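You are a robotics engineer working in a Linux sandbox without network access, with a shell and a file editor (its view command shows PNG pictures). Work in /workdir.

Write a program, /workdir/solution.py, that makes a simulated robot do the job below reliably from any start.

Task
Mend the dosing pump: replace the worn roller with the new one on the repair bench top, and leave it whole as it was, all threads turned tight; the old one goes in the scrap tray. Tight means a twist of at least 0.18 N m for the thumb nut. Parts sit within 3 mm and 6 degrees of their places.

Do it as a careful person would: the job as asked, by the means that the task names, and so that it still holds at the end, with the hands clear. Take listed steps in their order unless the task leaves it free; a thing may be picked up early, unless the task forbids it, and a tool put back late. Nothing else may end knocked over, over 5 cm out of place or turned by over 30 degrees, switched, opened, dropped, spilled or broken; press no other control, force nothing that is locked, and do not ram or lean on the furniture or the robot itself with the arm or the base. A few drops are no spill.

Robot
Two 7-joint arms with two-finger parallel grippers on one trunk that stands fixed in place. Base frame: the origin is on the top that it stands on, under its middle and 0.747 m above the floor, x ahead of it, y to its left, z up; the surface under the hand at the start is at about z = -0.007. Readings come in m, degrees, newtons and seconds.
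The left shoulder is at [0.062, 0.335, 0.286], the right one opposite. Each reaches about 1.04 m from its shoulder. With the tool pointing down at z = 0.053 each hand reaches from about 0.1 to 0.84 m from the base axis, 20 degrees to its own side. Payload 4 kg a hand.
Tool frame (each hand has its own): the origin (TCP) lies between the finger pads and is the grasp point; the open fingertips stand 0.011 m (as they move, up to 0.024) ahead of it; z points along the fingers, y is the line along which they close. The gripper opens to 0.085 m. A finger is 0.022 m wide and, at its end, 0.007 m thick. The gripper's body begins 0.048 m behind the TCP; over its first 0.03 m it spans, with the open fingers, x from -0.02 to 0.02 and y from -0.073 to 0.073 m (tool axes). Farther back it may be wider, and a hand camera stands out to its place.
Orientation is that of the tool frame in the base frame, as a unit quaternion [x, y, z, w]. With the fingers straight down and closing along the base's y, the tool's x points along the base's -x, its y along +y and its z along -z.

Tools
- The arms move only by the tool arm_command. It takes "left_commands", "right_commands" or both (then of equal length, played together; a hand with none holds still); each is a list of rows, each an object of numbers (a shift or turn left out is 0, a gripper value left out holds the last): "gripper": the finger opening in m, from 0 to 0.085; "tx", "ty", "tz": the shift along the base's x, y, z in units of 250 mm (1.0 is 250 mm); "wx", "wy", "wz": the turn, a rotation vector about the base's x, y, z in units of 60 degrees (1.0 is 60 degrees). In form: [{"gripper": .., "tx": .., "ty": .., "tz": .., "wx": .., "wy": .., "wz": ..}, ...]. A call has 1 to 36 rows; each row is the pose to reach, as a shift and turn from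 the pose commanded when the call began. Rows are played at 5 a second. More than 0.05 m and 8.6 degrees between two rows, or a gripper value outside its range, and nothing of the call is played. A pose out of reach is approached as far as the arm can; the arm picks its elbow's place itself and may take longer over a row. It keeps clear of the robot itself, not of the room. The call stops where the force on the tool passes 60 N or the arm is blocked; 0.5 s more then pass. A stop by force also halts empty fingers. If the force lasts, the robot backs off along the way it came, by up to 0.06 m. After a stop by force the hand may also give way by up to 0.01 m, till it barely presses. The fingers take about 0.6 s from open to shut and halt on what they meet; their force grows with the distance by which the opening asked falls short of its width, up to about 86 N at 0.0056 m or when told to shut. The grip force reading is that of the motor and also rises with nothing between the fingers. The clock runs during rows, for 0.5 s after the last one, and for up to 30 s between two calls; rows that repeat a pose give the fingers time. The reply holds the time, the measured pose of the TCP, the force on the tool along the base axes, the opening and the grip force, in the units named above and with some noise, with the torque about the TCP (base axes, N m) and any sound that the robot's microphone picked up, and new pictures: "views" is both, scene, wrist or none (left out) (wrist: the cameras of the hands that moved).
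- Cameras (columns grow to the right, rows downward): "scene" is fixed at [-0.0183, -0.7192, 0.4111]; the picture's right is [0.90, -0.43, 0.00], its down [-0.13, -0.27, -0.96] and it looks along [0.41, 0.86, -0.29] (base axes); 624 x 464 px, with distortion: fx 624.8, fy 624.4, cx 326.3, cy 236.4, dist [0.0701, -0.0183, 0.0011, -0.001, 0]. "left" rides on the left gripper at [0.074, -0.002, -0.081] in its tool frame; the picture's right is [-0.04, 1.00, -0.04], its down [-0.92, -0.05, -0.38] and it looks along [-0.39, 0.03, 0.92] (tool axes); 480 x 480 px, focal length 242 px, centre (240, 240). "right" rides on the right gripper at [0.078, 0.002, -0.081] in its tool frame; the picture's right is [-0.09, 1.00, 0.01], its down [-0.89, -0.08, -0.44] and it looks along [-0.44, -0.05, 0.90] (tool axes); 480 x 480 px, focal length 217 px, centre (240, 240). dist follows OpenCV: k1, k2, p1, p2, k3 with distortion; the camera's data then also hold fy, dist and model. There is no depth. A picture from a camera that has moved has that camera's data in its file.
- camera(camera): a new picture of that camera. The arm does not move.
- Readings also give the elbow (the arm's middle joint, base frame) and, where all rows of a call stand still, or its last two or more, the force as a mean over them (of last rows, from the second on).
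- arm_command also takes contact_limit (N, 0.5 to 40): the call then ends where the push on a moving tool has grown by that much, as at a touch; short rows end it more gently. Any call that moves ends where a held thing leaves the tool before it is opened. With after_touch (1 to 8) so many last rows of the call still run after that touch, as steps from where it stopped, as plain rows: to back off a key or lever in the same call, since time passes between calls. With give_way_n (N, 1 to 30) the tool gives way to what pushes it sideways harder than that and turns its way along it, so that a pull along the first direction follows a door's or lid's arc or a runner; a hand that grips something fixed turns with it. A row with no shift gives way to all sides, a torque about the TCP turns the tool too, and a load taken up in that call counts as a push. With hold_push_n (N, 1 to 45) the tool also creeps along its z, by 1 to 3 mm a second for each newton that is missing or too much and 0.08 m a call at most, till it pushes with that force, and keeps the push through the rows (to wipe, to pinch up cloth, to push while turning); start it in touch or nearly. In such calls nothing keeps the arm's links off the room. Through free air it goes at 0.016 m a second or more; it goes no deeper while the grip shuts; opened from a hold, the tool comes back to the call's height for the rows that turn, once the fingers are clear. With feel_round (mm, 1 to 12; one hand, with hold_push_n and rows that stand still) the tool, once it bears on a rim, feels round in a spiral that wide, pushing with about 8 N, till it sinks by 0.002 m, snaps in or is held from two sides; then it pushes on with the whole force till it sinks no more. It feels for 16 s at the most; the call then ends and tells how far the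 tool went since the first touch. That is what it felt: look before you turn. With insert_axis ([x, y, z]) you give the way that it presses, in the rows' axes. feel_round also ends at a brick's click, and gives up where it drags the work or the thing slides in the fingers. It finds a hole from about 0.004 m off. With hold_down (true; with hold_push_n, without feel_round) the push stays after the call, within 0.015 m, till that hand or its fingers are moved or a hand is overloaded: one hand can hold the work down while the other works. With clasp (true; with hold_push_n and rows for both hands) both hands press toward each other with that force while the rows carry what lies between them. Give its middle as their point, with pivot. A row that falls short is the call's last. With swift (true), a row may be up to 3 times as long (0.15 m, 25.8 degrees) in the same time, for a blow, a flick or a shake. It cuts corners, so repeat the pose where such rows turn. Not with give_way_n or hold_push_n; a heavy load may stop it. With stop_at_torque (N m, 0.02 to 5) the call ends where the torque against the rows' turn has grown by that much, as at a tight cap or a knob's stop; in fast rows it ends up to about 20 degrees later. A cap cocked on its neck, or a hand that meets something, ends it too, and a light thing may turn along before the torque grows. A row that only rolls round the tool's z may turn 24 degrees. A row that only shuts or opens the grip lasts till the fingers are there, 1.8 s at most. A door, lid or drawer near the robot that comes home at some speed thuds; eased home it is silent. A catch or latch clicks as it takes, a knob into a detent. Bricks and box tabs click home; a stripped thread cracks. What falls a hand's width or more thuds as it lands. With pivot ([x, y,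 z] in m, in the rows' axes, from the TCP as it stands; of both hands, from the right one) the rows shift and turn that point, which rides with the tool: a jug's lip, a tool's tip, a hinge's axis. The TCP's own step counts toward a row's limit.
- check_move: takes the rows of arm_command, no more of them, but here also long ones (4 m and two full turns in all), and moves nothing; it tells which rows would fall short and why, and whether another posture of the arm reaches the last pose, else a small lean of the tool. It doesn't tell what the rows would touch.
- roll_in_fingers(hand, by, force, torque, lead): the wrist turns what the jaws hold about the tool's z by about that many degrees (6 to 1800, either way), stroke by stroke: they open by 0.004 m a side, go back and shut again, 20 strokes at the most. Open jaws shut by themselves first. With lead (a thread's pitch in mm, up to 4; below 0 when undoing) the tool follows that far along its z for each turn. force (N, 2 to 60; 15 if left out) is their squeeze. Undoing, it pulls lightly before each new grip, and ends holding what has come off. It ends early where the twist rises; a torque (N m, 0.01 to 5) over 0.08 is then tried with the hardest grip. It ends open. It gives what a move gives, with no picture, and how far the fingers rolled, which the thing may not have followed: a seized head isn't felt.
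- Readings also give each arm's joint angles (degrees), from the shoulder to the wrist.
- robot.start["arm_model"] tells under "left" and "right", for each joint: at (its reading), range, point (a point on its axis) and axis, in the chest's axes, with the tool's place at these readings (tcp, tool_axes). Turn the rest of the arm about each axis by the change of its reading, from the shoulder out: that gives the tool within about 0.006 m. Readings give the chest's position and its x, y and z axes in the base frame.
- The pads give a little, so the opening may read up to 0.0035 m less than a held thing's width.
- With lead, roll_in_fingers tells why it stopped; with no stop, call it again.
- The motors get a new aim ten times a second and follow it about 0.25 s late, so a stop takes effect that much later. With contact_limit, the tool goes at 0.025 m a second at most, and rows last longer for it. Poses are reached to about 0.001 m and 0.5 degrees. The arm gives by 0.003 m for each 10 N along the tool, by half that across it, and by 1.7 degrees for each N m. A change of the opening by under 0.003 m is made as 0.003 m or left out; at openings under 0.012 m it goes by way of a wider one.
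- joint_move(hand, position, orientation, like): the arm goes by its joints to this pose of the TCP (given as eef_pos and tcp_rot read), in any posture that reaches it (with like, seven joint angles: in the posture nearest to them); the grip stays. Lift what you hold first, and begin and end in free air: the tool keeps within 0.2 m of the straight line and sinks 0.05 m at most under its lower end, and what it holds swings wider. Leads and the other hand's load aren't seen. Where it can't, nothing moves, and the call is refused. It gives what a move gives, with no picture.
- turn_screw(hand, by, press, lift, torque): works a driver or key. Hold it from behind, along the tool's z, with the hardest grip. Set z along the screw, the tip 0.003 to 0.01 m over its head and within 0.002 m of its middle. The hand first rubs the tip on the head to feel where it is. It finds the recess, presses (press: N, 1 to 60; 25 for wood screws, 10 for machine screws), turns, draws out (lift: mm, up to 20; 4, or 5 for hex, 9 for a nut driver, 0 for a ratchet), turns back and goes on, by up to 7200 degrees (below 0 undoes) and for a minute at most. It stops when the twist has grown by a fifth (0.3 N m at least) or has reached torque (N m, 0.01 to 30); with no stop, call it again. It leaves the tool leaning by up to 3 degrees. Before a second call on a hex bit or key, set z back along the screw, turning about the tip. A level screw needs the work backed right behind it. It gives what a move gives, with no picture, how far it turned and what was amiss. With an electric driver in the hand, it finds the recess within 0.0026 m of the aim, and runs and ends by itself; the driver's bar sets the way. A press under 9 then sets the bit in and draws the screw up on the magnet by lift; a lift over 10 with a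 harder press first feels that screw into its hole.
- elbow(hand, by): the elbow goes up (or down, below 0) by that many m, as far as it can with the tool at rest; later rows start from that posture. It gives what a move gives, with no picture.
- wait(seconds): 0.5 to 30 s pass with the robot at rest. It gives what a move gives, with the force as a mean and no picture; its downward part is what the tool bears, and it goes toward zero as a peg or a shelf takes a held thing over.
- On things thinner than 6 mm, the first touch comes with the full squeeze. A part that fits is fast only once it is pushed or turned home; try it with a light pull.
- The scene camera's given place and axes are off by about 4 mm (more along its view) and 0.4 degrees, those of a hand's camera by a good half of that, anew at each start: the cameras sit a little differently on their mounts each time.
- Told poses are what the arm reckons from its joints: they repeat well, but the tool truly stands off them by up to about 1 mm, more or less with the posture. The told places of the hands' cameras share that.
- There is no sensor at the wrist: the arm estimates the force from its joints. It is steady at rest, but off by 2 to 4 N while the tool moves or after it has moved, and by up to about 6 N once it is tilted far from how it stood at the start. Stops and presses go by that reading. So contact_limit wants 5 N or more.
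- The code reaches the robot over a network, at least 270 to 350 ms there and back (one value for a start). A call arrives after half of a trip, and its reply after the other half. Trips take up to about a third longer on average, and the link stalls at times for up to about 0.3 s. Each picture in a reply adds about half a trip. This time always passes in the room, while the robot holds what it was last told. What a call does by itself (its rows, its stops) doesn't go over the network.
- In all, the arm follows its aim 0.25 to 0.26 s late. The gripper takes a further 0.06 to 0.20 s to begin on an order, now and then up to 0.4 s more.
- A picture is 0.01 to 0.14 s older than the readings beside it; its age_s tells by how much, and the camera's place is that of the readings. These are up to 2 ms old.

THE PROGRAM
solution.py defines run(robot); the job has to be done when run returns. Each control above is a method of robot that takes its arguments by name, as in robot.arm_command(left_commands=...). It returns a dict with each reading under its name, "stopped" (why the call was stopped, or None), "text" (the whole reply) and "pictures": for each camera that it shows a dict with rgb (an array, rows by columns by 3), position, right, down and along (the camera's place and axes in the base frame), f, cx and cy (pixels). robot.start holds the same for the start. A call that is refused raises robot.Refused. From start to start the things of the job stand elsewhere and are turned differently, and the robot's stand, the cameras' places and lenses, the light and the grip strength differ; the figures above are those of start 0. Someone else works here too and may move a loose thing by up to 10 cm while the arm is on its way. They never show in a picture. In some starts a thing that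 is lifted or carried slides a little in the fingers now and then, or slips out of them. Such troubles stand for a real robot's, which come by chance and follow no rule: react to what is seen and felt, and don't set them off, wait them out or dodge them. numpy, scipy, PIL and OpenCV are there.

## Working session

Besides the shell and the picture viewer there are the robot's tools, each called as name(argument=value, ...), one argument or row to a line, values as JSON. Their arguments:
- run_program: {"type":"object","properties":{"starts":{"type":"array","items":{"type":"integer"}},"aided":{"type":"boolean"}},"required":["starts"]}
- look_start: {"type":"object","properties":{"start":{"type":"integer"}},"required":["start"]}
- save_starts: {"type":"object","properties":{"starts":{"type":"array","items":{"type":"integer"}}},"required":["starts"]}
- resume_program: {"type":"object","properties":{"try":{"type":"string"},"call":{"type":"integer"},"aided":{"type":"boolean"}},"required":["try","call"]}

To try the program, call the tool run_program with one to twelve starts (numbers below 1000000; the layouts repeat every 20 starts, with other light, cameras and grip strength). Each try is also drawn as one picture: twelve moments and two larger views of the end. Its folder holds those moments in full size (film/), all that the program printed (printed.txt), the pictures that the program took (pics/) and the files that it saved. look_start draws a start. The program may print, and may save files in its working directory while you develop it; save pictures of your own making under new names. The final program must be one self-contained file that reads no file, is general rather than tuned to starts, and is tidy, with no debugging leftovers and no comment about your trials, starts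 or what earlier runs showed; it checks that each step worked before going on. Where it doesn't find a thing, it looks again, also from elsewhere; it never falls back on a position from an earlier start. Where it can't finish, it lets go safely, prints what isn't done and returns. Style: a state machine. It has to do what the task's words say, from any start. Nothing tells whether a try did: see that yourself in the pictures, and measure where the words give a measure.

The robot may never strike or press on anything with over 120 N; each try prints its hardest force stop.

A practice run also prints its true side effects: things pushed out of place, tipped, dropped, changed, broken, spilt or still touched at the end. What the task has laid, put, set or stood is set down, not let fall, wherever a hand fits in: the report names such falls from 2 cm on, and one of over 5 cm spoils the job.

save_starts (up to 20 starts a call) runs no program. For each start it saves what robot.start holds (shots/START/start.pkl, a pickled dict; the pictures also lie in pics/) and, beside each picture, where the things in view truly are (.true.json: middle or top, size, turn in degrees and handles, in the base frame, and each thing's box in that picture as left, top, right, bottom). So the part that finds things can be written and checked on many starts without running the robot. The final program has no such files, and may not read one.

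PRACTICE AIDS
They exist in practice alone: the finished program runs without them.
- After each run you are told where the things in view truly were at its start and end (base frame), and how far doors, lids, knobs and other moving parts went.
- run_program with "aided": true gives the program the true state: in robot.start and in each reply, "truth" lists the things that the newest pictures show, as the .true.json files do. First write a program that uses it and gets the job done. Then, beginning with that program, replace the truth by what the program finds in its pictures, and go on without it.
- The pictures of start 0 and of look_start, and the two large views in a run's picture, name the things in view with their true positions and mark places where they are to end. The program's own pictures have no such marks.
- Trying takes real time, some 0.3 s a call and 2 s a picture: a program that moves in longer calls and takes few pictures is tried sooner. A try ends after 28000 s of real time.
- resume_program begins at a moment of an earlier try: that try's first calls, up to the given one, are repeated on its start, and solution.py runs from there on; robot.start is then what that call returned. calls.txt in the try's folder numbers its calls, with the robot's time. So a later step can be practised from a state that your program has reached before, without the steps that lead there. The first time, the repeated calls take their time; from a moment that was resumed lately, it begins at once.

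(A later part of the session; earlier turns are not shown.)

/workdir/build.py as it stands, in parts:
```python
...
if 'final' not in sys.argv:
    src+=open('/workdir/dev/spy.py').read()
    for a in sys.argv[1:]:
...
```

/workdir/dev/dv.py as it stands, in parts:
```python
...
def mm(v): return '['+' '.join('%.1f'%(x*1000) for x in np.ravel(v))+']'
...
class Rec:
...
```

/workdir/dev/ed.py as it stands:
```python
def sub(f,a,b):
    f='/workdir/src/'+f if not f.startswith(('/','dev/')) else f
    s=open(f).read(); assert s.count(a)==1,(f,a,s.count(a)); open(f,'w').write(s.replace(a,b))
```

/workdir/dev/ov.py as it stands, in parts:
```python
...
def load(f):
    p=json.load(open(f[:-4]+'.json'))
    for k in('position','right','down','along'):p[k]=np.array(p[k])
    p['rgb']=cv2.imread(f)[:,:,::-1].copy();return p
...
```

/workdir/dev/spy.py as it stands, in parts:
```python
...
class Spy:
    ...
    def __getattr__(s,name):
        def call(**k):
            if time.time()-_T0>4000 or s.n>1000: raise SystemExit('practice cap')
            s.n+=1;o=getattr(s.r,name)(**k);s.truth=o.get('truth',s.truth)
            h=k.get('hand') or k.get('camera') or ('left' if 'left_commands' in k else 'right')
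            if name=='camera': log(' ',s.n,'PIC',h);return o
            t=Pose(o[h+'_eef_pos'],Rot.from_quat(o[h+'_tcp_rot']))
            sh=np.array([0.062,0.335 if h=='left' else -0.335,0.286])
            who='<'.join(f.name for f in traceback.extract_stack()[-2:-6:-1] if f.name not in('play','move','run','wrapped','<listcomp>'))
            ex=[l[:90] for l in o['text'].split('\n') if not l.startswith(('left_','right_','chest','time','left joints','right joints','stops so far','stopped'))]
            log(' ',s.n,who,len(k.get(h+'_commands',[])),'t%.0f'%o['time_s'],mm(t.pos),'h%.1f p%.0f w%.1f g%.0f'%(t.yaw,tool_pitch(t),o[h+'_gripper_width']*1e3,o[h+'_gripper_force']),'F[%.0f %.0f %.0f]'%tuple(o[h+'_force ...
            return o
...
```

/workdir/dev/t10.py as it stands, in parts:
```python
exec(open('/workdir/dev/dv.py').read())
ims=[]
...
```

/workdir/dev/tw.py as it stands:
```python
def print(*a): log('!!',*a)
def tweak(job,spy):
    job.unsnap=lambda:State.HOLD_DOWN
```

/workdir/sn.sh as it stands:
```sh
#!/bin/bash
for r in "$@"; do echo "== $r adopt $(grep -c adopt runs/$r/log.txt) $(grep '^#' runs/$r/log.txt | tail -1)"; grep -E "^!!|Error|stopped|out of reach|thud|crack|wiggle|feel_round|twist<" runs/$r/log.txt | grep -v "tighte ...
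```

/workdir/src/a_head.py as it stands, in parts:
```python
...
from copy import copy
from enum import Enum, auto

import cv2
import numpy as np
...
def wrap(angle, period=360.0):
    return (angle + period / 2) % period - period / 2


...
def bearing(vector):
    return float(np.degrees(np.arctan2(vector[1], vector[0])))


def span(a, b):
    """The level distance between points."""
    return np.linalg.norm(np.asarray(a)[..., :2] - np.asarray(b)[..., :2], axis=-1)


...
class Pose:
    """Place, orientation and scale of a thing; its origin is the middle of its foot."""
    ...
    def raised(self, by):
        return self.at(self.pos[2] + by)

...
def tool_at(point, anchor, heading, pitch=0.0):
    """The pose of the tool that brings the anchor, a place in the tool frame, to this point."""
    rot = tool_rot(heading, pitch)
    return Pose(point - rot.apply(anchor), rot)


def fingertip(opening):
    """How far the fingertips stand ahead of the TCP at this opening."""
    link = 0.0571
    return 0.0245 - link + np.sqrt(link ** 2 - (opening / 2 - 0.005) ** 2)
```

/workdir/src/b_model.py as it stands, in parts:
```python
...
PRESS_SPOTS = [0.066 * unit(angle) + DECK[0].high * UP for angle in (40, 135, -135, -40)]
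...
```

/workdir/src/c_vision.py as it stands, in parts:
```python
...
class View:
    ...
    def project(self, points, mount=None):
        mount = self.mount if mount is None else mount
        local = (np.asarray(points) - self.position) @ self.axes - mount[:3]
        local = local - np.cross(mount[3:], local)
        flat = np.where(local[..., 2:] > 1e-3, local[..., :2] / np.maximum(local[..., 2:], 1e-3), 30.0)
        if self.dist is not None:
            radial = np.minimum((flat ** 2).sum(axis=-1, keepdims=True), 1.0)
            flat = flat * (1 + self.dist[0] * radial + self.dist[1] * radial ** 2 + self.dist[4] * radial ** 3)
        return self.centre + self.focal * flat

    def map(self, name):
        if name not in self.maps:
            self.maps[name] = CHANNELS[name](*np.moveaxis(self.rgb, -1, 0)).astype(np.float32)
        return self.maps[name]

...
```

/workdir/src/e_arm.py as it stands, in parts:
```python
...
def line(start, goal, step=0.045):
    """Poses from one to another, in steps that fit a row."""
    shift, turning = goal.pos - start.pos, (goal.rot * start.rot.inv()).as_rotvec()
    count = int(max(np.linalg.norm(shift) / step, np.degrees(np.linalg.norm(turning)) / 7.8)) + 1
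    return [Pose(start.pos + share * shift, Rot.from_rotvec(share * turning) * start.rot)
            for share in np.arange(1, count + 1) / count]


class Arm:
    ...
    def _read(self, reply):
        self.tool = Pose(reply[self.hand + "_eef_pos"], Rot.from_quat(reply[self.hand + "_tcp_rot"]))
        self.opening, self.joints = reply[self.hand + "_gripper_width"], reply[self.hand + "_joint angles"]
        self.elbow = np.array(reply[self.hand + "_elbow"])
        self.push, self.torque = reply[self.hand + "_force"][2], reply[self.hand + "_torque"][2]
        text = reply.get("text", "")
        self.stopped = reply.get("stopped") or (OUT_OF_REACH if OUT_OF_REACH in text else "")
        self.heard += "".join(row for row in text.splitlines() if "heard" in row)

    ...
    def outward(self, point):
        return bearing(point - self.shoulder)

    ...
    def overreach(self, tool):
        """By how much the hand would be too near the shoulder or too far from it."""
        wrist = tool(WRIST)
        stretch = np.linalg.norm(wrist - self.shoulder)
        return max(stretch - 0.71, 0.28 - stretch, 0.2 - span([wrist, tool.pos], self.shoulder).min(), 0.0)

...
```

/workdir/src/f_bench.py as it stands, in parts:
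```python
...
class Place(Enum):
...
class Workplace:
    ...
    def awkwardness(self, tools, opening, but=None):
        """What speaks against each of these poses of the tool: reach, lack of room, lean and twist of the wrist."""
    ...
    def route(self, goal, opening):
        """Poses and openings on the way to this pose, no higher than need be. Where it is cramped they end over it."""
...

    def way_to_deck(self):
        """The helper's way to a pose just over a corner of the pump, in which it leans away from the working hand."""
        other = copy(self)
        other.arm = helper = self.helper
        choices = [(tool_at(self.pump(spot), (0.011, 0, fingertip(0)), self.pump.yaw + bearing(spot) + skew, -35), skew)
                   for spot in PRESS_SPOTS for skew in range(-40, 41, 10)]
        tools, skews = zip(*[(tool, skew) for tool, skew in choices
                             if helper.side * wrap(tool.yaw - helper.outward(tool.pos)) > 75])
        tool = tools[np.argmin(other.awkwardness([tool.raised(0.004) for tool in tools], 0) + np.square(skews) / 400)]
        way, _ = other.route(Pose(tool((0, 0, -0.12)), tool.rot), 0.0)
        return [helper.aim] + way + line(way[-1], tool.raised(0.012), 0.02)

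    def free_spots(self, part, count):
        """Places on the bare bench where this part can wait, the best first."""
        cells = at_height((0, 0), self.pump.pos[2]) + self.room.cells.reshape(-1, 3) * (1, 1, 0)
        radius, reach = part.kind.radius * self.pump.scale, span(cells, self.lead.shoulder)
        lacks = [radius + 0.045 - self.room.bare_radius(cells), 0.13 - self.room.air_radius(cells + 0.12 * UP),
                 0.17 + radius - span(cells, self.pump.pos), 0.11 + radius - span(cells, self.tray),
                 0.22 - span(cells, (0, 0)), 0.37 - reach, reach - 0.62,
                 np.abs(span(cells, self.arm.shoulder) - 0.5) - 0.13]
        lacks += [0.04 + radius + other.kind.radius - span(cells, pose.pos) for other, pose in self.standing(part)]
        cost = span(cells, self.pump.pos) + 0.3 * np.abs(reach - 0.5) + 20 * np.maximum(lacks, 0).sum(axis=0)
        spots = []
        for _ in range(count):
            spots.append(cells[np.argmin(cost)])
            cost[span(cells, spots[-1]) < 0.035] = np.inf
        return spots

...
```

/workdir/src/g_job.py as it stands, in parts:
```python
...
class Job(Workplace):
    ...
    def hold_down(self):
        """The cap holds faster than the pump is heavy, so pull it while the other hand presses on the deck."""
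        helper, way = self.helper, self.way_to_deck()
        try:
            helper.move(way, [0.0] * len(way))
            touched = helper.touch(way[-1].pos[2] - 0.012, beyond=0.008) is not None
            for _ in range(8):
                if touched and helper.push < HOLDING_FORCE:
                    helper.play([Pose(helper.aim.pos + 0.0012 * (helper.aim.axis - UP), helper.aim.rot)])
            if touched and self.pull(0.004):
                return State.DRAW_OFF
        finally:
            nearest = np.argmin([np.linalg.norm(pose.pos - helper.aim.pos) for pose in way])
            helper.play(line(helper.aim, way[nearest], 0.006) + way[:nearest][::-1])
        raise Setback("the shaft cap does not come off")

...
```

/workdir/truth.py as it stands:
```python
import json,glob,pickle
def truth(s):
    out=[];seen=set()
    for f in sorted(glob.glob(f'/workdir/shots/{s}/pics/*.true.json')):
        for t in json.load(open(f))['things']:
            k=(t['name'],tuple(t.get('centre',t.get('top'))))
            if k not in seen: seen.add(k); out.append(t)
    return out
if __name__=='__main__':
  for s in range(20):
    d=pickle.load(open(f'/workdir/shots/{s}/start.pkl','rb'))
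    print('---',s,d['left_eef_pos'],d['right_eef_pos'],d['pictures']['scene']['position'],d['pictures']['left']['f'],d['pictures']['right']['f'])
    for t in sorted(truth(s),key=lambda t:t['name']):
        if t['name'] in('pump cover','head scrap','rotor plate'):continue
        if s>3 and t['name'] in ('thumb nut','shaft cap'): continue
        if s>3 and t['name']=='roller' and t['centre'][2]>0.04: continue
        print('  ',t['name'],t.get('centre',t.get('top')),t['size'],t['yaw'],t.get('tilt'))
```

```bash
cd /workdir && cat > dev/t12.py <<'E'
exec(open('/workdir/dev/dv.py').read())
for run in sys.argv[1:]:
    R=Rec(run);i=[k for k,d in enumerate(R.V) if d['part']==4]
    i=i[0] if i else len(R.V)-1
    job=R.job(i)
    for p in job.nuts+[job.cover]:
        if p.mounted: p.place=Place.ASTRAY;p.pose=None
    other=copy(job);other.arm=h=job.helper;h.aim=h.tool=h.parked
    print(run,h.hand,mm(job.pump.pos),'%.2f'%span(job.pump.pos,h.shoulder))
    out=[]
    for spot in PRESS_SPOTS:
        for skew in range(-40,41,10):
            tool=tool_at(job.pump(spot),(0.011,0,fingertip(0)),job.pump.yaw+bearing(spot)+skew,-35)
            tw=h.side*wrap(tool.yaw-h.outward(tool.pos))
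            if tw>75:
                t=time.time();way,_=other.route(Pose(tool((0,0,-0.12)),tool.rot),0.0)
                out.append((other.awkwardness([tool.raised(0.004)],0)[0]+skew**2/400,'  spot %4.0f skew %3d twist %3.0f over %.0f goal %.0f zmax %.0f zlast %.0f n %d %.2fs'%(bearing(spot),skew,tw,1e3*max(map(h.overreach,way)),1e3*h.overreach(tool),1e3*max(p.pos[2] for p in way[len(way)//2:]),1e3*way[-1].pos[2],len(way),time.time()-t)))
    for c,s in sorted(out)[:7]: print('%.1f'%c,s)
E
python3 dev/t12.py 022_start51 013_start41 016_start59 022_start56 2>&1 | head -50
```

```text
022_start51 right [524.9 95.7 -1.5] 0.63
3.2   spot -135 skew -10 twist  85 over 45 goal 0 zmax 302 zlast 206 n 32 0.05s
5.5   spot -135 skew -20 twist  95 over 7 goal 0 zmax 302 zlast 238 n 31 0.05s
7.3   spot -135 skew -30 twist 105 over 0 goal 0 zmax 302 zlast 238 n 31 0.05s
7.7   spot  135 skew  40 twist 129 over 0 goal 0 zmax 302 zlast 222 n 28 0.05s
9.8   spot -135 skew -40 twist 115 over 0 goal 0 zmax 302 zlast 246 n 30 0.05s
10.5   spot  135 skew  30 twist 139 over 0 goal 0 zmax 302 zlast 214 n 28 0.05s
19.6   spot  135 skew  20 twist 149 over 0 goal 0 zmax 302 zlast 198 n 28 0.05s
Traceback (most recent call last):
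  File "/workdir/dev/t12.py", line 3, in <module>
    R=Rec(run);i=[k for k,d in enumerate(R.V) if d['part']==4]
  File "<string>", line 55, in __init__
  File "<string>", line 49, in pkls
FileNotFoundError: [Errno 2] No such file or directory: '/workdir/runs/013_start41/views.pkl'
```

View /workdir/shots/11/pics/000_scene.png

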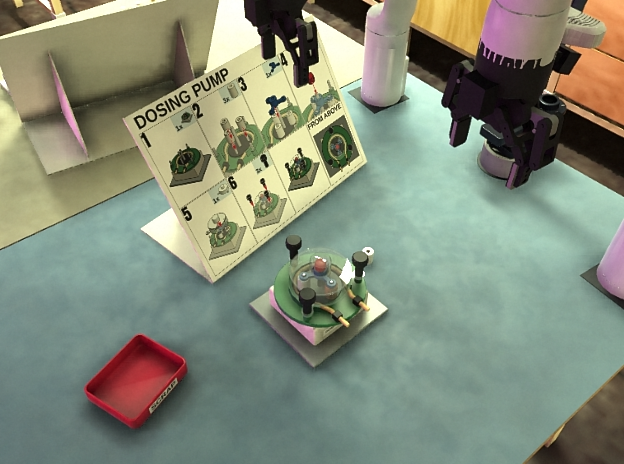

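```bash
cd /workdir && cat > /tmp/e.py <<'E'
exec(open('/workdir/dev/ed.py').read())
s=open('src/f_bench.py').read()
a=s.index('    def way_to_deck(self):');b=s.index('    def free_spots')
s=s[:a]+'''    def ways_to_deck(self):
        """The helper's ways to poses just over the deck's rim that lean away from the working hand, the best first."""
        other = copy(self)
        other.arm = helper = self.helper
        ways, costs = [], []
        for spot, skew in product(PRESS_SPOTS, range(-40, 41, 10)):
            tool = tool_at(self.pump(spot), (0.011, 0, fingertip(0)), self.pump.yaw + bearing(spot) + skew, -35)
            if helper.side * wrap(tool.yaw - helper.outward(tool.pos)) > 75:
                way, _ = other.route(Pose(tool((0, 0, -0.12)), tool.rot), 0.0)
                ways.append([helper.aim] + way + line(way[-1], tool.raised(0.012), 0.02))
                costs.append(other.awkwardness([tool.raised(0.004)], 0)[0] + (skew / 20) ** 2
                             + (max(map(helper.overreach, way)) / 0.004) ** 2)
        return [ways[index] for index in np.argsort(costs)]

'''+s[b:]
open('src/f_bench.py','w').write(s)
sub('a_head.py','from enum import Enum, auto\n','from enum import Enum, auto\nfrom itertools import product\n')
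sub('g_job.py','self.helper, self.way_to_deck()','self.helper, self.ways_to_deck()[self.tries % 5]')
sub('c_vision.py','''        if self.dist is not None:
            radial = np.minimum((flat ** 2).sum(axis=-1, keepdims=True), 1.0)
            flat = flat * (1 + self.dist[0] * radial + self.dist[1] * radial ** 2 + self.dist[4] * radial ** 3)
''','') if False else None
sub('e_arm.py','''        self.elbow = np.array(reply[self.hand + "_elbow"])
        self.push, self.torque = reply[self.hand + "_force"][2], reply[self.hand + "_torque"][2]
''','''        self.elbow, self.push = np.array(reply[self.hand + "_elbow"]), reply[self.hand + "_force"][2]
''')
sub('dev/spy.py','_T0>4000','_T0>9000')
E
python3 /tmp/e.py; grep -n "\.torque" src/*.py; python3 - <<'E'
import glob,json
n=0;d=0
for f in glob.glob('/workdir/shots/*/pics/000_[lr]*.json')+glob.glob('/workdir/runs/*/pics/000_[lr]*.json'):
    if 'true' in f: continue
    j=json.load(open(f));n+=1;d+=('dist' in j)
print(n,d)
E
python3 build.py dev/tw.py
```

```text
160 0
1652 lines
```

run_program(
  starts=[31,25,26,29,35,27],
  aided=true,
)

```text
start 31: the program ran to its end; ended at 1036 s after 398 calls; force stops 0; side effects: none; picture: runs/023_start31/film.png
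truly, at the start (base frame, m): roller middle [0.394, 0.055, 0.012], turned -15.0 degrees; roller middle [0.505, 0.081, 0.076], turned -172.0 degrees; roller middle [0.549, 0.086, 0.076], turned -172.0 degrees; rotor plate middle [0.525, 0.102, 0.097], turned -172.0 degrees; pump cover middle [0.527, 0.084, 0.098], turned -172.0 degrees; shaft cap middle [0.526, 0.096, 0.113], turned -172.0 degrees; thumb nut middle [0.534, 0.034, 0.098], turned 102.0 degrees; thumb nut middle [0.575, 0.134, 0.097], turned -172.0 degrees; thumb nut middle [0.468, 0.12, 0.097], turned -172.0 degrees; worn roller middle [0.522, 0.121, 0.076], turned -172.0 degrees; head scrap top [0.824, 0.059, 0.003], turned -156.0 degrees; leaflet middle [0.464, -0.196, 0.134], turned -165.0 degrees; pump body middle [0.525, 0.098, 0.057], turned -172.0 degrees
truly, at the end (base frame, m): roller middle [0.52, 0.122, 0.076], turned -55.0 degrees; roller middle [0.505, 0.082, 0.076], turned -171.0 degrees; rotor plate middle [0.523, 0.104, 0.097], turned -171.0 degrees; pump cover middle [0.265, -0.02, 0.026], turned 157.0 degrees; shaft cap middle [0.488, 0.347, 0.006], turned 139.0 degrees; thumb nut middle [0.583, 0.393, 0.02], turned -102.0 degrees; thumb nut middle [0.439, 0.28, 0.02], turned 112.0 degrees; thumb nut middle [0.66, 0.25, 0.02], turned 120.0 degrees; worn roller middle [0.831, 0.058, 0.016], turned -103.0 degrees; head scrap top [0.825, 0.059, 0.003], turned -156.0 degrees; pump body middle [0.524, 0.099, 0.057], turned -171.0 degrees; brass piston middle [0.376, -0.794, 0.022], turned 6.0 degrees; leaflet middle [0.464, -0.196, 0.134], turned -165.0 degrees

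start 25: the program ran to its end; ended at 1370 s after 414 calls; force stops 1, the hardest at 79 N; side effects: drip leaflet was pushed out of place; picture: runs/023_start25/film.png
truly, at the start (base frame, m): roller middle [0.467, -0.093, 0.012], turned 169.0 degrees; roller middle [0.517, 0.037, 0.082], turned -167.0 degrees; roller middle [0.563, 0.048, 0.082], turned -167.0 degrees; rotor plate middle [0.536, 0.063, 0.105], turned -167.0 degrees; pump cover middle [0.54, 0.043, 0.106], turned -167.0 degrees; shaft cap middle [0.537, 0.056, 0.122], turned -167.0 degrees; thumb nut middle [0.552, -0.01, 0.106], turned -110.0 degrees; thumb nut middle [0.587, 0.102, 0.107], turned 72.0 degrees; thumb nut middle [0.472, 0.076, 0.105], turned -167.0 degrees; worn roller middle [0.531, 0.083, 0.082], turned -167.0 degrees; head scrap top [0.733, 0.086, 0.002], turned -164.0 degrees; leaflet middle [0.471, -0.252, 0.141], turned 177.0 degrees; pump body middle [0.537, 0.057, 0.061], turned -167.0 degrees
truly, at the end (base frame, m): roller middle [0.58, 0.036, 0.082], turned 81.0 degrees; roller middle [0.535, 0.051, 0.082], turned 102.0 degrees; roller middle [0.544, 0.004, 0.082], turned 103.0 degrees; rotor plate middle [0.56, 0.032, 0.105], turned 102.0 degrees; pump cover middle [0.541, 0.027, 0.106], turned 101.0 degrees; shaft cap middle [0.554, 0.03, 0.122], turned 13.0 degrees; thumb nut middle [0.487, 0.017, 0.105], turned -153.0 degrees; thumb nut middle [0.599, -0.02, 0.105], turned 29.0 degrees; thumb nut middle [0.575, 0.095, 0.105], turned 129.0 degrees; worn roller middle [0.743, 0.082, 0.016], turned -110.0 degrees; head scrap top [0.734, 0.086, 0.002], turned -164.0 degrees; pump body middle [0.555, 0.031, 0.061], turned 102.0 degrees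; leaflet middle [0.438, -0.579, 0.141], turned 8.0 degrees; leaflet middle [0.489, -0.214, 0.141], turned -160.0 degrees

start 26: the program ran to its end; ended at 1336 s after 391 calls; force stops 0; side effects: none; picture: runs/023_start26/film.png
truly, at the start (base frame, m): roller middle [0.387, 0.017, 0.01], turned -33.0 degrees; roller middle [0.513, -0.005, 0.081], turned -172.0 degrees; roller middle [0.56, 0.002, 0.081], turned -172.0 degrees; rotor plate middle [0.534, 0.019, 0.103], turned -172.0 degrees; pump cover middle [0.536, 0.0, 0.105], turned -172.0 degrees; shaft cap middle [0.535, 0.013, 0.12], turned -172.0 degrees; thumb nut middle [0.544, -0.055, 0.103], turned -172.0 degrees; thumb nut middle [0.589, 0.055, 0.104], turned 157.0 degrees; thumb nut middle [0.471, 0.038, 0.104], turned 42.0 degrees; worn roller middle [0.531, 0.04, 0.081], turned -172.0 degrees; head scrap top [0.795, 0.021, 0.0], turned 154.0 degrees; leaflet middle [0.406, -0.245, 0.123], turned -170.0 degrees; pump body middle [0.534, 0.014, 0.059], turned -172.0 degrees
truly, at the end (base frame, m): roller middle [0.531, 0.041, 0.081], turned -71.0 degrees; roller middle [0.512, -0.003, 0.081], turned -172.0 degrees; roller middle [0.56, 0.003, 0.081], turned -172.0 degrees; rotor plate middle [0.534, 0.02, 0.103], turned -172.0 degrees; pump cover middle [0.535, 0.0, 0.105], turned -172.0 degrees; shaft cap middle [0.534, 0.014, 0.12], turned 134.0 degrees; thumb nut middle [0.544, -0.054, 0.103], turned 124.0 degrees; thumb nut middle [0.588, 0.056, 0.103], turned 101.0 degrees; thumb nut middle [0.471, 0.04, 0.103], turned -20.0 degrees; worn roller middle [0.806, 0.015, 0.014], turned -113.0 degrees; head scrap top [0.795, 0.02, 0.0], turned 154.0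 degrees; pump body middle [0.534, 0.015, 0.059], turned -172.0 degrees; brass piston middle [0.272, -0.848, 0.018], turned -2.0 degrees

start 29: the program ran to its end; ended at 1241 s after 364 calls; force stops 0; side effects: none; picture: runs/023_start29/film.png
truly, at the start (base frame, m): roller middle [0.465, -0.151, 0.007], turned 72.0 degrees; roller middle [0.531, 0.018, 0.073], turned 169.0 degrees; roller middle [0.575, 0.009, 0.073], turned 169.0 degrees; rotor plate middle [0.557, 0.033, 0.094], turned 169.0 degrees; pump cover middle [0.553, 0.015, 0.095], turned 169.0 degrees; shaft cap middle [0.555, 0.027, 0.11], turned 169.0 degrees; thumb nut middle [0.543, -0.036, 0.094], turned 169.0 degrees; thumb nut middle [0.616, 0.047, 0.095], turned 33.0 degrees; thumb nut middle [0.508, 0.068, 0.094], turned 169.0 degrees; worn roller middle [0.56, 0.052, 0.073], turned 169.0 degrees; head scrap top [0.749, -0.069, -0.002], turned 160.0 degrees; pump body middle [0.556, 0.028, 0.053], turned 169.0 degrees; leaflet middle [0.532, -0.307, 0.132], turned -177.0 degrees
truly, at the end (base frame, m): roller middle [0.56, 0.051, 0.073], turned 6.0 degrees; roller middle [0.531, 0.018, 0.073], turned 169.0 degrees; roller middle [0.575, 0.009, 0.073], turned 169.0 degrees; rotor plate middle [0.556, 0.033, 0.094], turned 169.0 degrees; pump cover middle [0.552, 0.015, 0.095], turned 169.0 degrees; shaft cap middle [0.555, 0.026, 0.11], turned 90.0 degrees; thumb nut middle [0.543, -0.036, 0.094], turned 87.0 degrees; thumb nut middle [0.615, 0.047, 0.094], turned -60.0 degrees; thumb nut middle [0.507, 0.068, 0.094], turned 74.0 degrees; worn roller middle [0.757, -0.073, 0.011], turned -121.0 degrees; head scrap top [0.75, -0.069, -0.002],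 turned 160.0 degrees; pump body middle [0.555, 0.028, 0.053], turned 169.0 degrees; brass piston middle [0.274, -0.839, 0.016], turned -3.0 degrees

start 35: the program ran to its end; ended at 1020 s after 402 calls; force stops 0; side effects: none; picture: runs/023_start35/film.png
truly, at the start (base frame, m): roller middle [0.583, 0.043, 0.01], turned -61.0 degrees; roller middle [0.519, -0.083, 0.077], turned -3.0 degrees; roller middle [0.474, -0.081, 0.077], turned -3.0 degrees; rotor plate middle [0.495, -0.101, 0.098], turned -3.0 degrees; pump cover middle [0.496, -0.083, 0.1], turned -3.0 degrees; shaft cap middle [0.496, -0.095, 0.114], turned -3.0 degrees; thumb nut middle [0.499, -0.03, 0.099], turned -3.0 degrees; thumb nut middle [0.438, -0.124, 0.099], turned -3.0 degrees; thumb nut middle [0.55, -0.13, 0.099], turned -3.0 degrees; worn roller middle [0.494, -0.121, 0.077], turned -3.0 degrees; head scrap top [0.219, -0.042, 0.0], turned 27.0 degrees; leaflet middle [0.472, 0.219, 0.123], turned -1.0 degrees; pump body middle [0.496, -0.096, 0.056], turned -3.0 degrees; scrap tray middle [0.219, -0.042, 0.011], turned 27.0 degrees
truly, at the end (base frame, m): roller middle [0.495, -0.125, 0.077], turned -11.0 degrees; roller middle [0.52, -0.086, 0.077], turned -3.0 degrees; roller middle [0.474, -0.084, 0.077], turned -3.0 degrees; rotor plate middle [0.495, -0.105, 0.098], turned -4.0 degrees; pump cover middle [0.697, -0.33, 0.024], turned -32.0 degrees; shaft cap middle [0.35, 0.01, 0.004], turned 95.0 degrees; thumb nut middle [0.561, -0.29, 0.018], turned -123.0 degrees; thumb nut middle [0.452, -0.301, 0.018], turned -119.0 degrees; thumb nut middle [0.662, -0.22, 0.018], turned -104.0 degrees; worn roller middle [0.213, -0.051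, 0.014], turned -38.0 degrees; head scrap top [0.219, -0.042, 0.0], turned 27.0 degrees; pump body middle [0.496, -0.1, 0.056], turned -3.0 degrees; scrap tray middle [0.219, -0.042, 0.011], turned 27.0 degrees

start 27: the program ran to its end; ended at 719 s after 254 calls; force stops 0; side effects: none; picture: runs/023_start27/film.png
truly, at the start (base frame, m): roller middle [0.352, 0.06, 0.008], turned -128.0 degrees; roller middle [0.485, -0.025, 0.071], turned -170.0 degrees; roller middle [0.527, -0.018, 0.071], turned -170.0 degrees; rotor plate middle [0.503, -0.003, 0.091], turned -170.0 degrees; pump cover middle [0.506, -0.02, 0.093], turned -170.0 degrees; shaft cap middle [0.504, -0.009, 0.107], turned -170.0 degrees; thumb nut middle [0.514, -0.069, 0.092], turned -170.0 degrees; thumb nut middle [0.551, 0.03, 0.092], turned -170.0 degrees; thumb nut middle [0.447, 0.012, 0.093], turned -27.0 degrees; worn roller middle [0.5, 0.015, 0.071], turned -170.0 degrees; head scrap top [0.695, 0.062, 0.0], turned -169.0 degrees; leaflet middle [0.395, -0.279, 0.122], turned -170.0 degrees; pump body middle [0.504, -0.008, 0.052], turned -170.0 degrees; leaflet middle [0.544, -0.59, 0.122], turned -26.0 degrees; scrap tray middle [0.695, 0.062, 0.01], turned -169.0 degrees
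truly, at the end (base frame, m): roller middle [0.352, 0.06, 0.008], turned -128.0 degrees; roller middle [0.484, -0.027, 0.071], turned -170.0 degrees; roller middle [0.526, -0.019, 0.071], turned -170.0 degrees; rotor plate middle [0.476, 0.285, 0.004], turned -139.0 degrees; pump cover middle [0.678, 0.252, 0.022], turned -139.0 degrees; shaft cap middle [0.301, 0.01, 0.003], turned 94.0 degrees; thumb nut middle [0.541, 0.19, 0.016], turned 125.0 degrees; thumb nut middle [0.429, 0.181, 0.016], turned 113.0 degrees; thumb nut middle [0.31, -0.08, 0.016], turned -141.0 degrees; worn roller middle [0.498, 0.014, 0.071], turned -170.0 degrees; head scrap top [0.695, 0.062, 0.0], turned -169.0 degrees; pump body middle [0.502, -0.009, 0.052], turned -170.0 degrees; brass piston middle [0.247, -0.83, 0.02], turned -3.0 degrees
```

```bash
cd /workdir; N=12 ./sn.sh 023_start31 023_start25 023_start35 023_start27 023_start26 023_start29
```

```text
== 023_start31 adopt 3 # WITHDRAW shaft cap call 392 real 1756
  214 travel<straddle 5 t700 [650.7 360.4 56.1] h2.5 p-0 w34.8 g0 F[-1 0 -0] T0.19 q-11,54,-16,72,15,57,-9 e5  heard: thud
!! FIT: the shaft cap does not go onto its seat
!! FIT: the shaft cap does not go onto its seat
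!! FIT: the shaft cap does not go onto its seat
!! FIT: the shaft cap does not go onto its seat
!! FIT: the shaft cap does not go onto its seat
!! FIT: the shaft cap does not go onto its seat
!! FIT: the shaft cap does not go onto its seat
!! Not done: the shaft cap is not on the pump; the cover is not on the pump; the thumb nut is not on the pump; the thumb nut is not on the pump; the t
== 023_start25 adopt 3 # WITHDRAW thumb nut call 413 real 2304
  141 hold_down 36 t537 [647.7 -172.4 307.3] h-71.0 p-31 w0.0 g69 F[-0 -2 2] T-0.22 q2,48,6,41,-35,99,-72 e-7 stopped in row 29 (right hand): the forc
!! HOLD_DOWN: the right arm stopped on its way: stopped in row 29 (right hand): the force on the tool passed its limit at 79 N (the readings are from 
!! SET_DOWN: the shaft cap does not stand where it was set down
!! The pump is mended and the worn roller is scrapped.
== 023_start35 adopt 2 # WITHDRAW shaft cap call 396 real 1605
!! FIT: the shaft cap does not go onto its seat
!! FIT: the shaft cap does not go onto its seat
!! SET_DOWN: the shaft cap does not stand where it was set down
!! FIT: the shaft cap does not go onto its seat
!! FIT: the shaft cap does not go onto its seat
!! FIT: the shaft cap does not go onto its seat
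!! FIT: the shaft cap does not go onto its seat
!! FIT: the shaft cap does not go onto its seat
!! Not done: the shaft cap is not on the pump; the cover is not on the pump; the thumb nut is not on the pump; the thumb nut is not on the pump; the t
== 023_start27 adopt 2 # WITHDRAW worn roller call 253 real 1134
!! NEXT_STEP: the scrap tray is not to be seen
!! NEXT_STEP: the scrap tray is not to be seen
!! NEXT_STEP: the scrap tray is not to be seen
!! NEXT_STEP: the scrap tray is not to be seen
!! NEXT_STEP: the scrap tray is not to be seen
!! NEXT_STEP: the scrap tray is not to be seen
!! NEXT_STEP: the scrap tray is not to be seen
!! NEXT_STEP: the scrap tray is not to be seen
!! NEXT_STEP: the scrap tray is not to be seen
!! NEXT_STEP: the scrap tray is not to be seen
!! NEXT_STEP: the scrap tray is not to be seen
!! NEXT_STEP: the scrap tray is not to be seen
== 023_start26 adopt 2 # WITHDRAW thumb nut call 390 real 2229
  218 wiggle<work_in<fit 14 t700 [534.5 13.4 150.6] h-34.6 p-0 w22.0 g52 F[-2 2 -0] T0.06 q18,47,-32,71,24,68,-16 e9 
  252 wiggle<work_in<fit 14 t766 [534.6 13.3 162.9] h-34.4 p-0 w36.0 g51 F[0 2 0] T-0.09 q18,46,-32,70,24,70,-15 e9 
  254 feel_round<work_in<fit 5 t773 [534.5 13.9 143.3] h-35.3 p0 w36.0 g52 F[-0 2 0] T-0.11 q18,47,-31,72,24,66,-15 e9 stopped in row 5 (left hand): i
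  256 twist<work_in<fit 36 t777 [534.2 13.9 143.3] h-35.0 p0 w36.0 g51 F[-1 1 -0] T0.05 q18,47,-31,73,24,66,-15 e9 stopped in row 4 (left hand): the t
!! FIT: the cover does not go onto its seat
  275 wiggle<work_in<fit 14 t815 [534.9 12.9 143.2] h-35.9 p0 w36.0 g52 F[2 2 2] T0.03 q19,47,-29,72,23,66,-13 e8 
  277 feel_round<work_in<fit 5 t829 [533.5 13.1 142.6] h-36.7 p1 w36.0 g52 F[1 1 0] T0.07 q19,46,-28,73,22,65,-12 e8 stopped in row 5 (left hand): it 
!! The pump is mended and the worn roller is scrapped.
== 023_start29 adopt 2 # WITHDRAW thumb nut call 363 real 2026
  261 wiggle<work_in<fit 14 t792 [615.4 46.5 136.7] h-27.7 p-0 w24.8 g41 F[-1 2 2] T0.09 q15,54,-29,57,24,74,-13 e7 
  297 wiggle<work_in<fit 14 t948 [507.4 67.9 137.6] h-30.5 p-0 w24.8 g41 F[-0 1 3] T0.06 q42,38,19,86,-14,58,12 e-5 
!! The pump is mended and the worn roller is scrapped.
```

```bash
cd /workdir && for s in 31 35; do echo == $s; awk '/# FIT shaft cap/{c++} c>=1' runs/023_start$s/log.txt | head -19 | cut -c1-170; done; echo; grep -h -B3 "snap" runs/022_start*/log.txt runs/023_start2*/log.txt runs/01[37]*/log.txt | grep "press_home.*snap" | cut -c1-170
```

```text
== 31
# FIT shaft cap call 230 real 1117
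  231 travel<fit 11 t737 [525.5 96.6 166.5] h-27.3 p0 w16.4 g39 F[0 1 0] T-0.01 q12,38,-24,82,17,63,-12 e7 
  232 feel<fit 1 t738 [525.7 97.7 146.6] h-27.2 p-0 w16.4 g39 F[-1 0 2] T0.27 q13,40,-24,84,17,60,-13 e7 
  233 feel<work_in<fit 14 t742 [525.5 97.3 133.6] h-27.2 p0 w16.4 g39 F[-2 1 1] T0.23 q13,40,-23,85,18,58,-13 e7 TOUCH13
  234 press_home<fit 3 t743 [525.7 97.3 133.6] h-27.2 p0 w16.4 g39 F[-4 3 10] T0.23 q13,40,-23,85,18,58,-13 e7 
  235 press_home<fit 3 t745 [525.9 97.4 133.5] h-27.2 p0 w16.4 g39 F[-7 4 18] T0.24 q13,40,-23,85,18,58,-13 e7 
  236 press_home<fit 3 t746 [525.8 97.4 133.4] h-27.2 p0 w16.4 g39 F[-10 6 27] T0.23 q13,40,-23,85,18,58,-13 e7 
  237 press_home<fit 3 t748 [526.6 97.1 132.0] h-27.2 p1 w16.4 g39 F[-8 6 33] T0.20 q13,40,-23,86,18,57,-13 e7 
  238 press_home<fit 3 t749 [526.9 96.7 129.4] h-27.2 p1 w16.4 g38 F[-7 6 36] T0.09 q13,40,-23,86,18,57,-13 e7 
  239 press_home<fit 3 t750 [526.9 96.7 129.2] h-27.2 p1 w16.4 g39 F[-10 8 46] T0.09 q13,40,-23,86,18,56,-14 e7 
  240 press_home<fit 2 t752 [526.9 96.7 129.2] h-27.2 p1 w16.4 g39 F[-12 9 49] T0.11 q13,40,-23,86,18,56,-14 e7 
  241 press_home<fit 5 t754 [526.4 97.2 129.5] h-27.2 p0 w16.4 g40 F[0 -1 0] T0.04 q13,41,-23,85,17,57,-13 e7 
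  242 feel<fit 2 t756 [525.3 97.3 157.7] h-27.2 p0 w16.4 g39 F[-2 1 -1] T0.12 q13,39,-23,83,16,61,-12 e6 
!! FIT: the shaft cap does not go onto its seat
# SET_DOWN shaft cap call 242 real 1191
  243 travel<lay 11 t759 [490.0 350.2 55.3] h1.9 p0 w16.4 g38 F[1 -0 -0] T0.22 q-12,38,-14,108,15,36,-13 e5 
  244 feel<touch<lay 2 t760 [489.9 349.7 32.6] h1.9 p0 w16.4 g39 F[-1 -0 1] T0.33 q-11,40,-13,109,16,32,-14 e4 
  245 feel<touch<lay 16 t764 [490.0 349.7 24.0] h1.9 p0 w16.4 g39 F[-1 -0 2] T0.18 q-11,41,-12,109,16,31,-14 e4 TOUCH12
  246 grip<let_go<lay 1 t765 [490.0 349.7 23.9] h1.9 p0 w28.3 g0 F[-1 -0 2] T0.18 q-11,41,-12,109,16,31,-14 e4 
== 35
# FIT shaft cap call 225 real 1075
  226 travel<fit 9 t703 [495.1 -98.5 171.3] h28.4 p-0 w17.3 g33 F[0 1 0] T-0.22 q47,34,30,90,-19,62,17 e7 
  227 feel<fit 2 t705 [495.3 -98.8 148.1] h28.4 p-0 w17.3 g34 F[-0 2 2] T-0.20 q47,36,31,91,-21,59,19 e8 
  228 feel<work_in<fit 15 t708 [495.4 -98.1 135.0] h28.4 p-0 w17.3 g34 F[-1 -0 3] T-0.32 q47,37,30,92,-21,57,19 e8 TOUCH11
  229 press_home<fit 3 t710 [495.7 -97.7 134.9] h28.5 p0 w17.3 g34 F[-4 -1 12] T-0.31 q46,37,30,92,-22,56,19 e8 
  230 press_home<fit 3 t711 [495.7 -97.7 134.8] h28.5 p0 w17.3 g34 F[-5 -2 21] T-0.32 q46,37,30,93,-22,56,19 e8 
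  231 press_home<fit 3 t712 [495.6 -97.7 134.3] h28.5 p0 w17.3 g34 F[-7 -3 28] T-0.31 q46,37,30,93,-22,56,19 e8 
  232 press_home<fit 3 t714 [496.5 -97.3 129.9] h28.5 p1 w16.8 g34 F[-7 -1 29] T-0.29 q46,37,30,93,-22,55,19 e8 
  233 press_home<fit 3 t715 [496.5 -97.3 129.8] h28.5 p1 w16.8 g34 F[-10 -3 39] T-0.29 q46,37,30,93,-22,55,19 e8 
  234 press_home<fit 3 t717 [496.5 -97.3 129.8] h28.5 p1 w16.8 g34 F[-12 -4 46] T-0.29 q46,37,30,93,-22,55,19 e8 
  235 press_home<fit 2 t718 [496.5 -97.2 129.7] h28.4 p1 w16.8 g34 F[-13 -4 50] T-0.28 q46,37,29,93,-22,55,19 e8 
  236 press_home<fit 5 t720 [496.0 -97.6 129.9] h28.5 p0 w16.8 g34 F[1 3 1] T-0.27 q46,37,29,93,-21,56,19 e8 
  237 feel<fit 2 t722 [495.3 -98.4 159.4] h28.5 p-0 w16.8 g33 F[-0 0 -2] T-0.29 q46,35,30,91,-20,60,17 e7 
!! FIT: the shaft cap does not go onto its seat
# SET_DOWN shaft cap call 237 real 1139
  238 travel<lay 9 t724 [349.8 9.8 51.6] h50.3 p-0 w16.8 g34 F[1 -1 0] T-0.20 q63,40,21,106,-22,39,20 e6 
  239 feel<touch<lay 2 t726 [350.4 10.1 28.9] h50.2 p-0 w16.8 g33 F[1 1 1] T-0.17 q62,42,19,106,-23,36,21 e6 
  240 feel<touch<lay 16 t729 [349.9 10.6 20.6] h50.2 p-0 w16.8 g34 F[-0 0 1] T-0.27 q62,43,18,106,-23,34,22 e6 TOUCH11
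  241 grip<let_go<lay 1 t730 [349.9 10.6 20.5] h50.2 p-0 w28.8 g0 F[0 1 -0] T-0.26 q62,43,18,106,-23,34,22 e6 

  250 press_home<fit 3 t787 [302.4 -102.3 126.6] h44.2 p0 w16.8 g94 F[-3 -3 24] T0.00 q31,20,-16,122,9,38,-8 e-3  heard: snap
  252 press_home<fit 3 t785 [478.7 -13.9 124.5] h37.4 p-0 w16.0 g93 F[-2 0 8] T0.17 q21,43,-28,85,22,58,-17 e-8  heard: snap
  237 press_home<fit 3 t716 [412.5 -102.8 122.2] h33.6 p0 w16.0 g93 F[-6 -6 30] T0.21 q30,28,-4,107,2,44,-1 e-1  heard: snap
  271 press_home<fit 3 t815 [516.8 99.4 140.9] h-27.4 p0 w17.6 g87 F[-3 0 19] T0.06 q49,40,37,88,-27,61,23 e-10  heard: snap
  237 press_home<fit 3 t737 [535.0 13.2 140.2] h-34.4 p1 w17.6 g88 F[-10 8 39] T0.11 q18,47,-31,73,25,66,-16 e9  heard: snap
  233 press_home<fit 3 t733 [555.0 26.1 129.3] h-31.9 p0 w16.8 g70 F[-10 7 34] T-0.02 q16,50,-32,71,26,66,-17 e9  heard: snap
  209 press_home<fit 3 t667 [286.5 -127.5 128.6] h43.1 p0 w16.4 g60 F[-5 -4 30] T0.11  heard: snap
  250 press_home<fit 4 t771 [549.6 -6.5 124.4] h-34.9 p-0 w16.4 g41 F[-6 6 9] T-0.16  heard: snap
  227 press_home<fit 3 t732 [311.5 -102.8 137.7] h42.8 p-0 w17.9 g75 F[-4 -3 26] T0.24 q9,25,-43,120,24,44,-24 e-10  heard: snap
```

```bash
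cd /workdir && for r in runs/022_start{43,48,56} runs/023_start{31,25,26,29,35,27} runs/021_start42; do echo "$r: $(grep 'pull<' $r/log.txt | sed -E 's/.*\[[-0-9. ]* ([0-9.]*)\] h.* (g[0-9]*) F\[[-0-9]* [-0-9]* ([-0-9]*)\].*/\1:\3 \2/' | awk '{printf "%s ",$1; g=$2} END{print g}')"; done; for s in 31 35; do grep "press_home" runs/023_start$s/log.txt | sed -E 's/.*\[[-0-9. ]* ([0-9.]*)\] h.* (g[0-9]*) F\[[-0-9]* [-0-9]* ([-0-9]*)\].*/\1:\3/' | tr '\n' ' '; echo; done
```

```text
runs/022_start43: 130.3:-0 133.0:-1 g93
runs/022_start48: 128.4:-1 131.1:-0 g94
runs/022_start56: 122.4:-8 122.5:-16 122.4:-22 122.6:-29 122.8:-31 122.9:-37 142.4:1 g93
runs/023_start31: 133.6:-7 133.6:-14 133.6:-19 133.7:-23 148.2:1 g39
runs/023_start25: 143.1:-1 143.1:-6 151.9:-1 g87
runs/023_start26: 140.3:-7 140.4:-14 140.6:-18 140.5:-24 155.9:-1 g88
runs/023_start29: 130.0:-3 130.0:-10 130.0:-14 145.2:0 g69
runs/023_start35: 134.4:-7 134.5:-15 143.9:2 g33
runs/023_start27: 127.2:-7 132.7:1 g83
runs/021_start42: 137.7:-6 137.7:-13 138.9:-19 142.4:-19 137.5:-6 137.6:-11 137.7:-17 145.0:-2 g58
133.6:10 133.5:18 133.4:27 132.0:33 129.4:36 129.2:46 129.2:49 129.5:0 133.9:10 133.9:18 133.8:27 132.5:34 129.4:35 129.3:44 129.2:49 129.7:1 134.5:9 134.5:17 134.5:26 133.1:32 129.4:34 129.2:43 129.1:48 129.6:2 134.2:9 134.1:17 134.0:26 133.5:32 129.4:35 129.3:44 129.2:48 129.5:-0 134.6:9 134.5:18 134.4:26 133.8:32 129.6:34 129.5:44 129.4:49 129.9:1 134.8:9 134.7:18 134.6:26 133.4:32 129.4:34 129.3:43 129.2:48 129.3:2 134.1:10 134.0:18 133.9:27 132.8:33 129.6:36 129.5:44 129.4:49 129.7:0 
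134.9:12 134.8:21 134.3:28 129.9:29 129.8:39 129.8:46 129.7:50 129.9:1 135.1:9 135.0:18 133.7:26 129.8:28 129.7:36 129.6:45 129.5:51 129.7:2 135.2:10 135.1:19 134.1:27 129.7:28 129.6:37 129.5:44 129.5:50 129.9:3 134.7:9 134.6:19 132.9:25 129.8:28 129.7:37 129.6:46 129.6:48 129.9:1 134.9:10 134.7:19 133.5:26 129.8:27 129.7:37 129.6:46 129.6:50 129.9:2 134.3:9 134.2:18 132.9:26 129.7:27 129.6:36 129.5:45 129.5:49 129.8:1 132.3:9 132.1:19 131.1:26 129.7:31 129.6:40 129.6:48 129.9:0 
```

```bash
cd /workdir && awk '/# HOLD_DOWN/{c++} c>=1' runs/023_start25/log.txt | head -44 | cut -c1-190
```

```text
# HOLD_DOWN shaft cap call 140 real 827
  141 hold_down 36 t537 [647.7 -172.4 307.3] h-71.0 p-31 w0.0 g69 F[-0 -2 2] T-0.22 q2,48,6,41,-35,99,-72 e-7 stopped in row 29 (right hand): the force on the tool passed its limit at 79 N (
  142 hold_down 33 t545 [199.2 -652.2 397.7] h-150.2 p1 w0.0 g68 F[1 0 2] T0.05 q-30,5,41,85,-2,91,-80 e2 
!! HOLD_DOWN: the right arm stopped on its way: stopped in row 29 (right hand): the force on the tool passed its limit at 79 N (the readings are from after the stop); the commanded pose is n
# BACK_OFF shaft cap call 142 real 882
  143 grip<let_go<back_off 1 t547 [534.0 62.0 140.3] h49.9 p0 w30.4 g0 F[0 -1 0] T0.06 q26,41,-6,78,5,61,-83 e2  heard: snap
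  144 let_go<back_off 3 t548 [534.9 59.2 164.7] h49.9 p0 w30.4 g0 F[2 1 -1] T-0.03 q26,40,-7,76,5,65,-83 e2 
# NEXT_STEP shaft cap call 144 real 889
# GRIP_ON_PUMP shaft cap call 144 real 889
  145 travel<look 13 t552 [497.1 76.8 193.3] h-31.0 p0 w85.1 g0 F[2 -1 2] T-0.05 q13,35,-28,84,18,65,-13 e7 
  146 PIC left
 = pump [533.9 63.1 -2.3] y-162.42 s1.0747 [0.0 0.0 0.0] [-1.7 -2.9 0.3] | true [534.0 65.0] y-162.0 t0 z[-0.001, 0.124]
  147 travel<straddle 13 t556 [533.9 62.9 165.7] h50.2 p-0 w32.0 g0 F[-1 -0 3] T0.17 q25,39,-7,78,4,64,-83 e2 
  148 feel<straddle<grip_on_pump 2 t558 [534.2 63.4 141.3] h50.2 p-0 w32.0 g0 F[-0 -1 4] T0.10 q26,40,-6,80,5,60,-83 e2 
  149 grip<squeeze<grip_on_pump 1 t560 [534.0 62.6 141.9] h50.2 p-0 w17.6 g87 F[1 -2 3] T0.07 q26,40,-6,80,5,60,-83 e2 
# HOLD_DOWN shaft cap call 149 real 900
  150 hold_down 36 t568 [621.8 -8.0 152.3] h-57.7 p-34 w0.0 g74 F[14 -3 14] T0.68 q16,64,2,38,-34,92,-69 e-9 
  151 hold_down 3 t570 [617.9 -1.0 122.4] h-58.2 p-33 w0.0 g74 F[24 -32 33] T0.45 q17,65,2,41,-33,88,-68 e-9  heard: pop
  152 feel<touch<hold_down 2 t571 [616.9 -1.7 121.0] h-58.7 p-33 w0.0 g69 F[2 -4 3] T-0.08 q17,65,3,40,-33,88,-68 e-9 TOUCH1 heard: snap
  153 hold_down 1 t572 [617.8 -0.9 121.5] h-58.5 p-33 w0.0 g69 F[2 -4 4] T0.03 q17,65,3,41,-33,88,-68 e-9 
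  154 hold_down 1 t573 [617.8 -1.0 120.4] h-58.5 p-33 w0.0 g69 F[3 -4 6] T0.08 q17,65,3,41,-33,87,-68 e-9 
  155 hold_down 1 t574 [618.3 -1.1 118.7] h-58.6 p-33 w0.0 g69 F[4 -4 6] T0.07 q17,65,3,41,-33,87,-68 e-9 
  156 hold_down 1 t575 [618.2 -1.0 118.6] h-58.4 p-33 w0.0 g69 F[3 -5 8] T0.09 q17,65,3,42,-33,87,-68 e-9 
  157 hold_down 1 t576 [618.6 -1.2 115.5] h-58.6 p-33 w0.0 g69 F[4 -7 8] T0.07 q17,65,3,42,-33,86,-68 e-9 
  158 hold_down 1 t577 [618.6 -1.2 115.4] h-58.6 p-33 w0.0 g68 F[2 -8 11] T0.09 q17,65,2,42,-33,86,-68 e-9 
  159 hold_down 1 t578 [618.6 -1.2 115.4] h-58.4 p-33 w0.0 g68 F[4 -9 13] T0.10 q17,65,2,42,-33,86,-67 e-9 
  160 hold_down 1 t579 [618.4 -2.2 109.2] h-58.7 p-33 w0.0 g68 F[4 -12 6] T-0.17 q17,65,3,42,-33,86,-67 e-9 
  161 pull<hold_down 2 t580 [529.6 75.1 143.1] h50.9 p-0 w17.6 g86 F[-1 2 -1] T0.13 q24,39,-6,83,4,58,-82 e2 
  162 pull<hold_down 2 t581 [529.3 75.4 143.1] h50.9 p-0 w17.6 g87 F[-2 1 -6] T0.12 q24,39,-6,83,4,58,-82 e2 
  163 pull<hold_down 2 t582 [530.4 74.2 151.9] h50.9 p-0 w17.6 g87 F[-4 4 -1] T0.00 q24,38,-6,82,4,59,-82 e2  heard: pop
  164 hold_down 36 t590 [275.6 -647.6 318.8] h-139.6 p-4 w0.0 g69 F[2 -1 1] T0.05 q-33,12,33,93,-11,79,-72 e3 
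  165 hold_down 5 t593 [200.0 -650.1 400.5] h-150.1 p-0 w0.0 g69 F[0 -0 1] T-0.13 q-33,4,37,85,-3,91,-80 e1 
# DRAW_OFF shaft cap call 165 real 1022
  166 feel<draw_off 5 t595 [529.9 73.7 159.9] h50.8 p-0 w17.6 g87 F[2 0 2] T-0.02 q24,38,-6,81,4,60,-82 e2 
  167 feel<draw_off 4 t596 [529.5 73.7 171.5] h50.8 p-0 w17.6 g87 F[2 1 1] T0.01 q25,37,-6,80,4,62,-82 e2 
# SET_DOWN shaft cap call 167 real 1027
  168 travel<lay 24 t602 [346.2 61.2 54.4] h-43.8 p-0 w17.6 g87 F[1 -1 2] T0.22 q24,38,-27,115,27,34,-25 e9 
  169 feel<touch<lay 2 t604 [345.6 60.8 31.4] h-43.8 p-0 w17.6 g86 F[-1 2 2] T0.13 q25,40,-24,116,29,31,-26 e9 
  170 feel<touch<lay 16 t606 [346.4 60.6 27.8] h-43.7 p-0 w17.6 g87 F[-0 1 3] T0.17 q26,41,-24,116,29,30,-27 e9 TOUCH7
  171 grip<let_go<lay 1 t607 [346.3 60.6 27.8] h-43.8 p-0 w30.4 g0 F[-1 1 2] T0.15 q26,41,-24,116,29,30,-27 e9 
  172 let_go<lay 3 t609 [346.1 60.8 52.6] h-43.8 p-0 w30.4 g0 F[-0 1 -2] T0.08 q24,38,-26,115,27,34,-25 e9 
  173 travel<look 5 t611 [317.6 82.0 132.9] h-44.8 p0 w84.8 g0 F[-1 -1 1] T0.09 q18,25,-33,117,19,43,-19 e8 
  174 PIC left
 = part shaft cap False ASTRAY [350.0 50.0 -2.3] y102.8 t0 ax-135 | true [346.0 61.0] y99.0 t0 z[-0.001, 0.014]
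```

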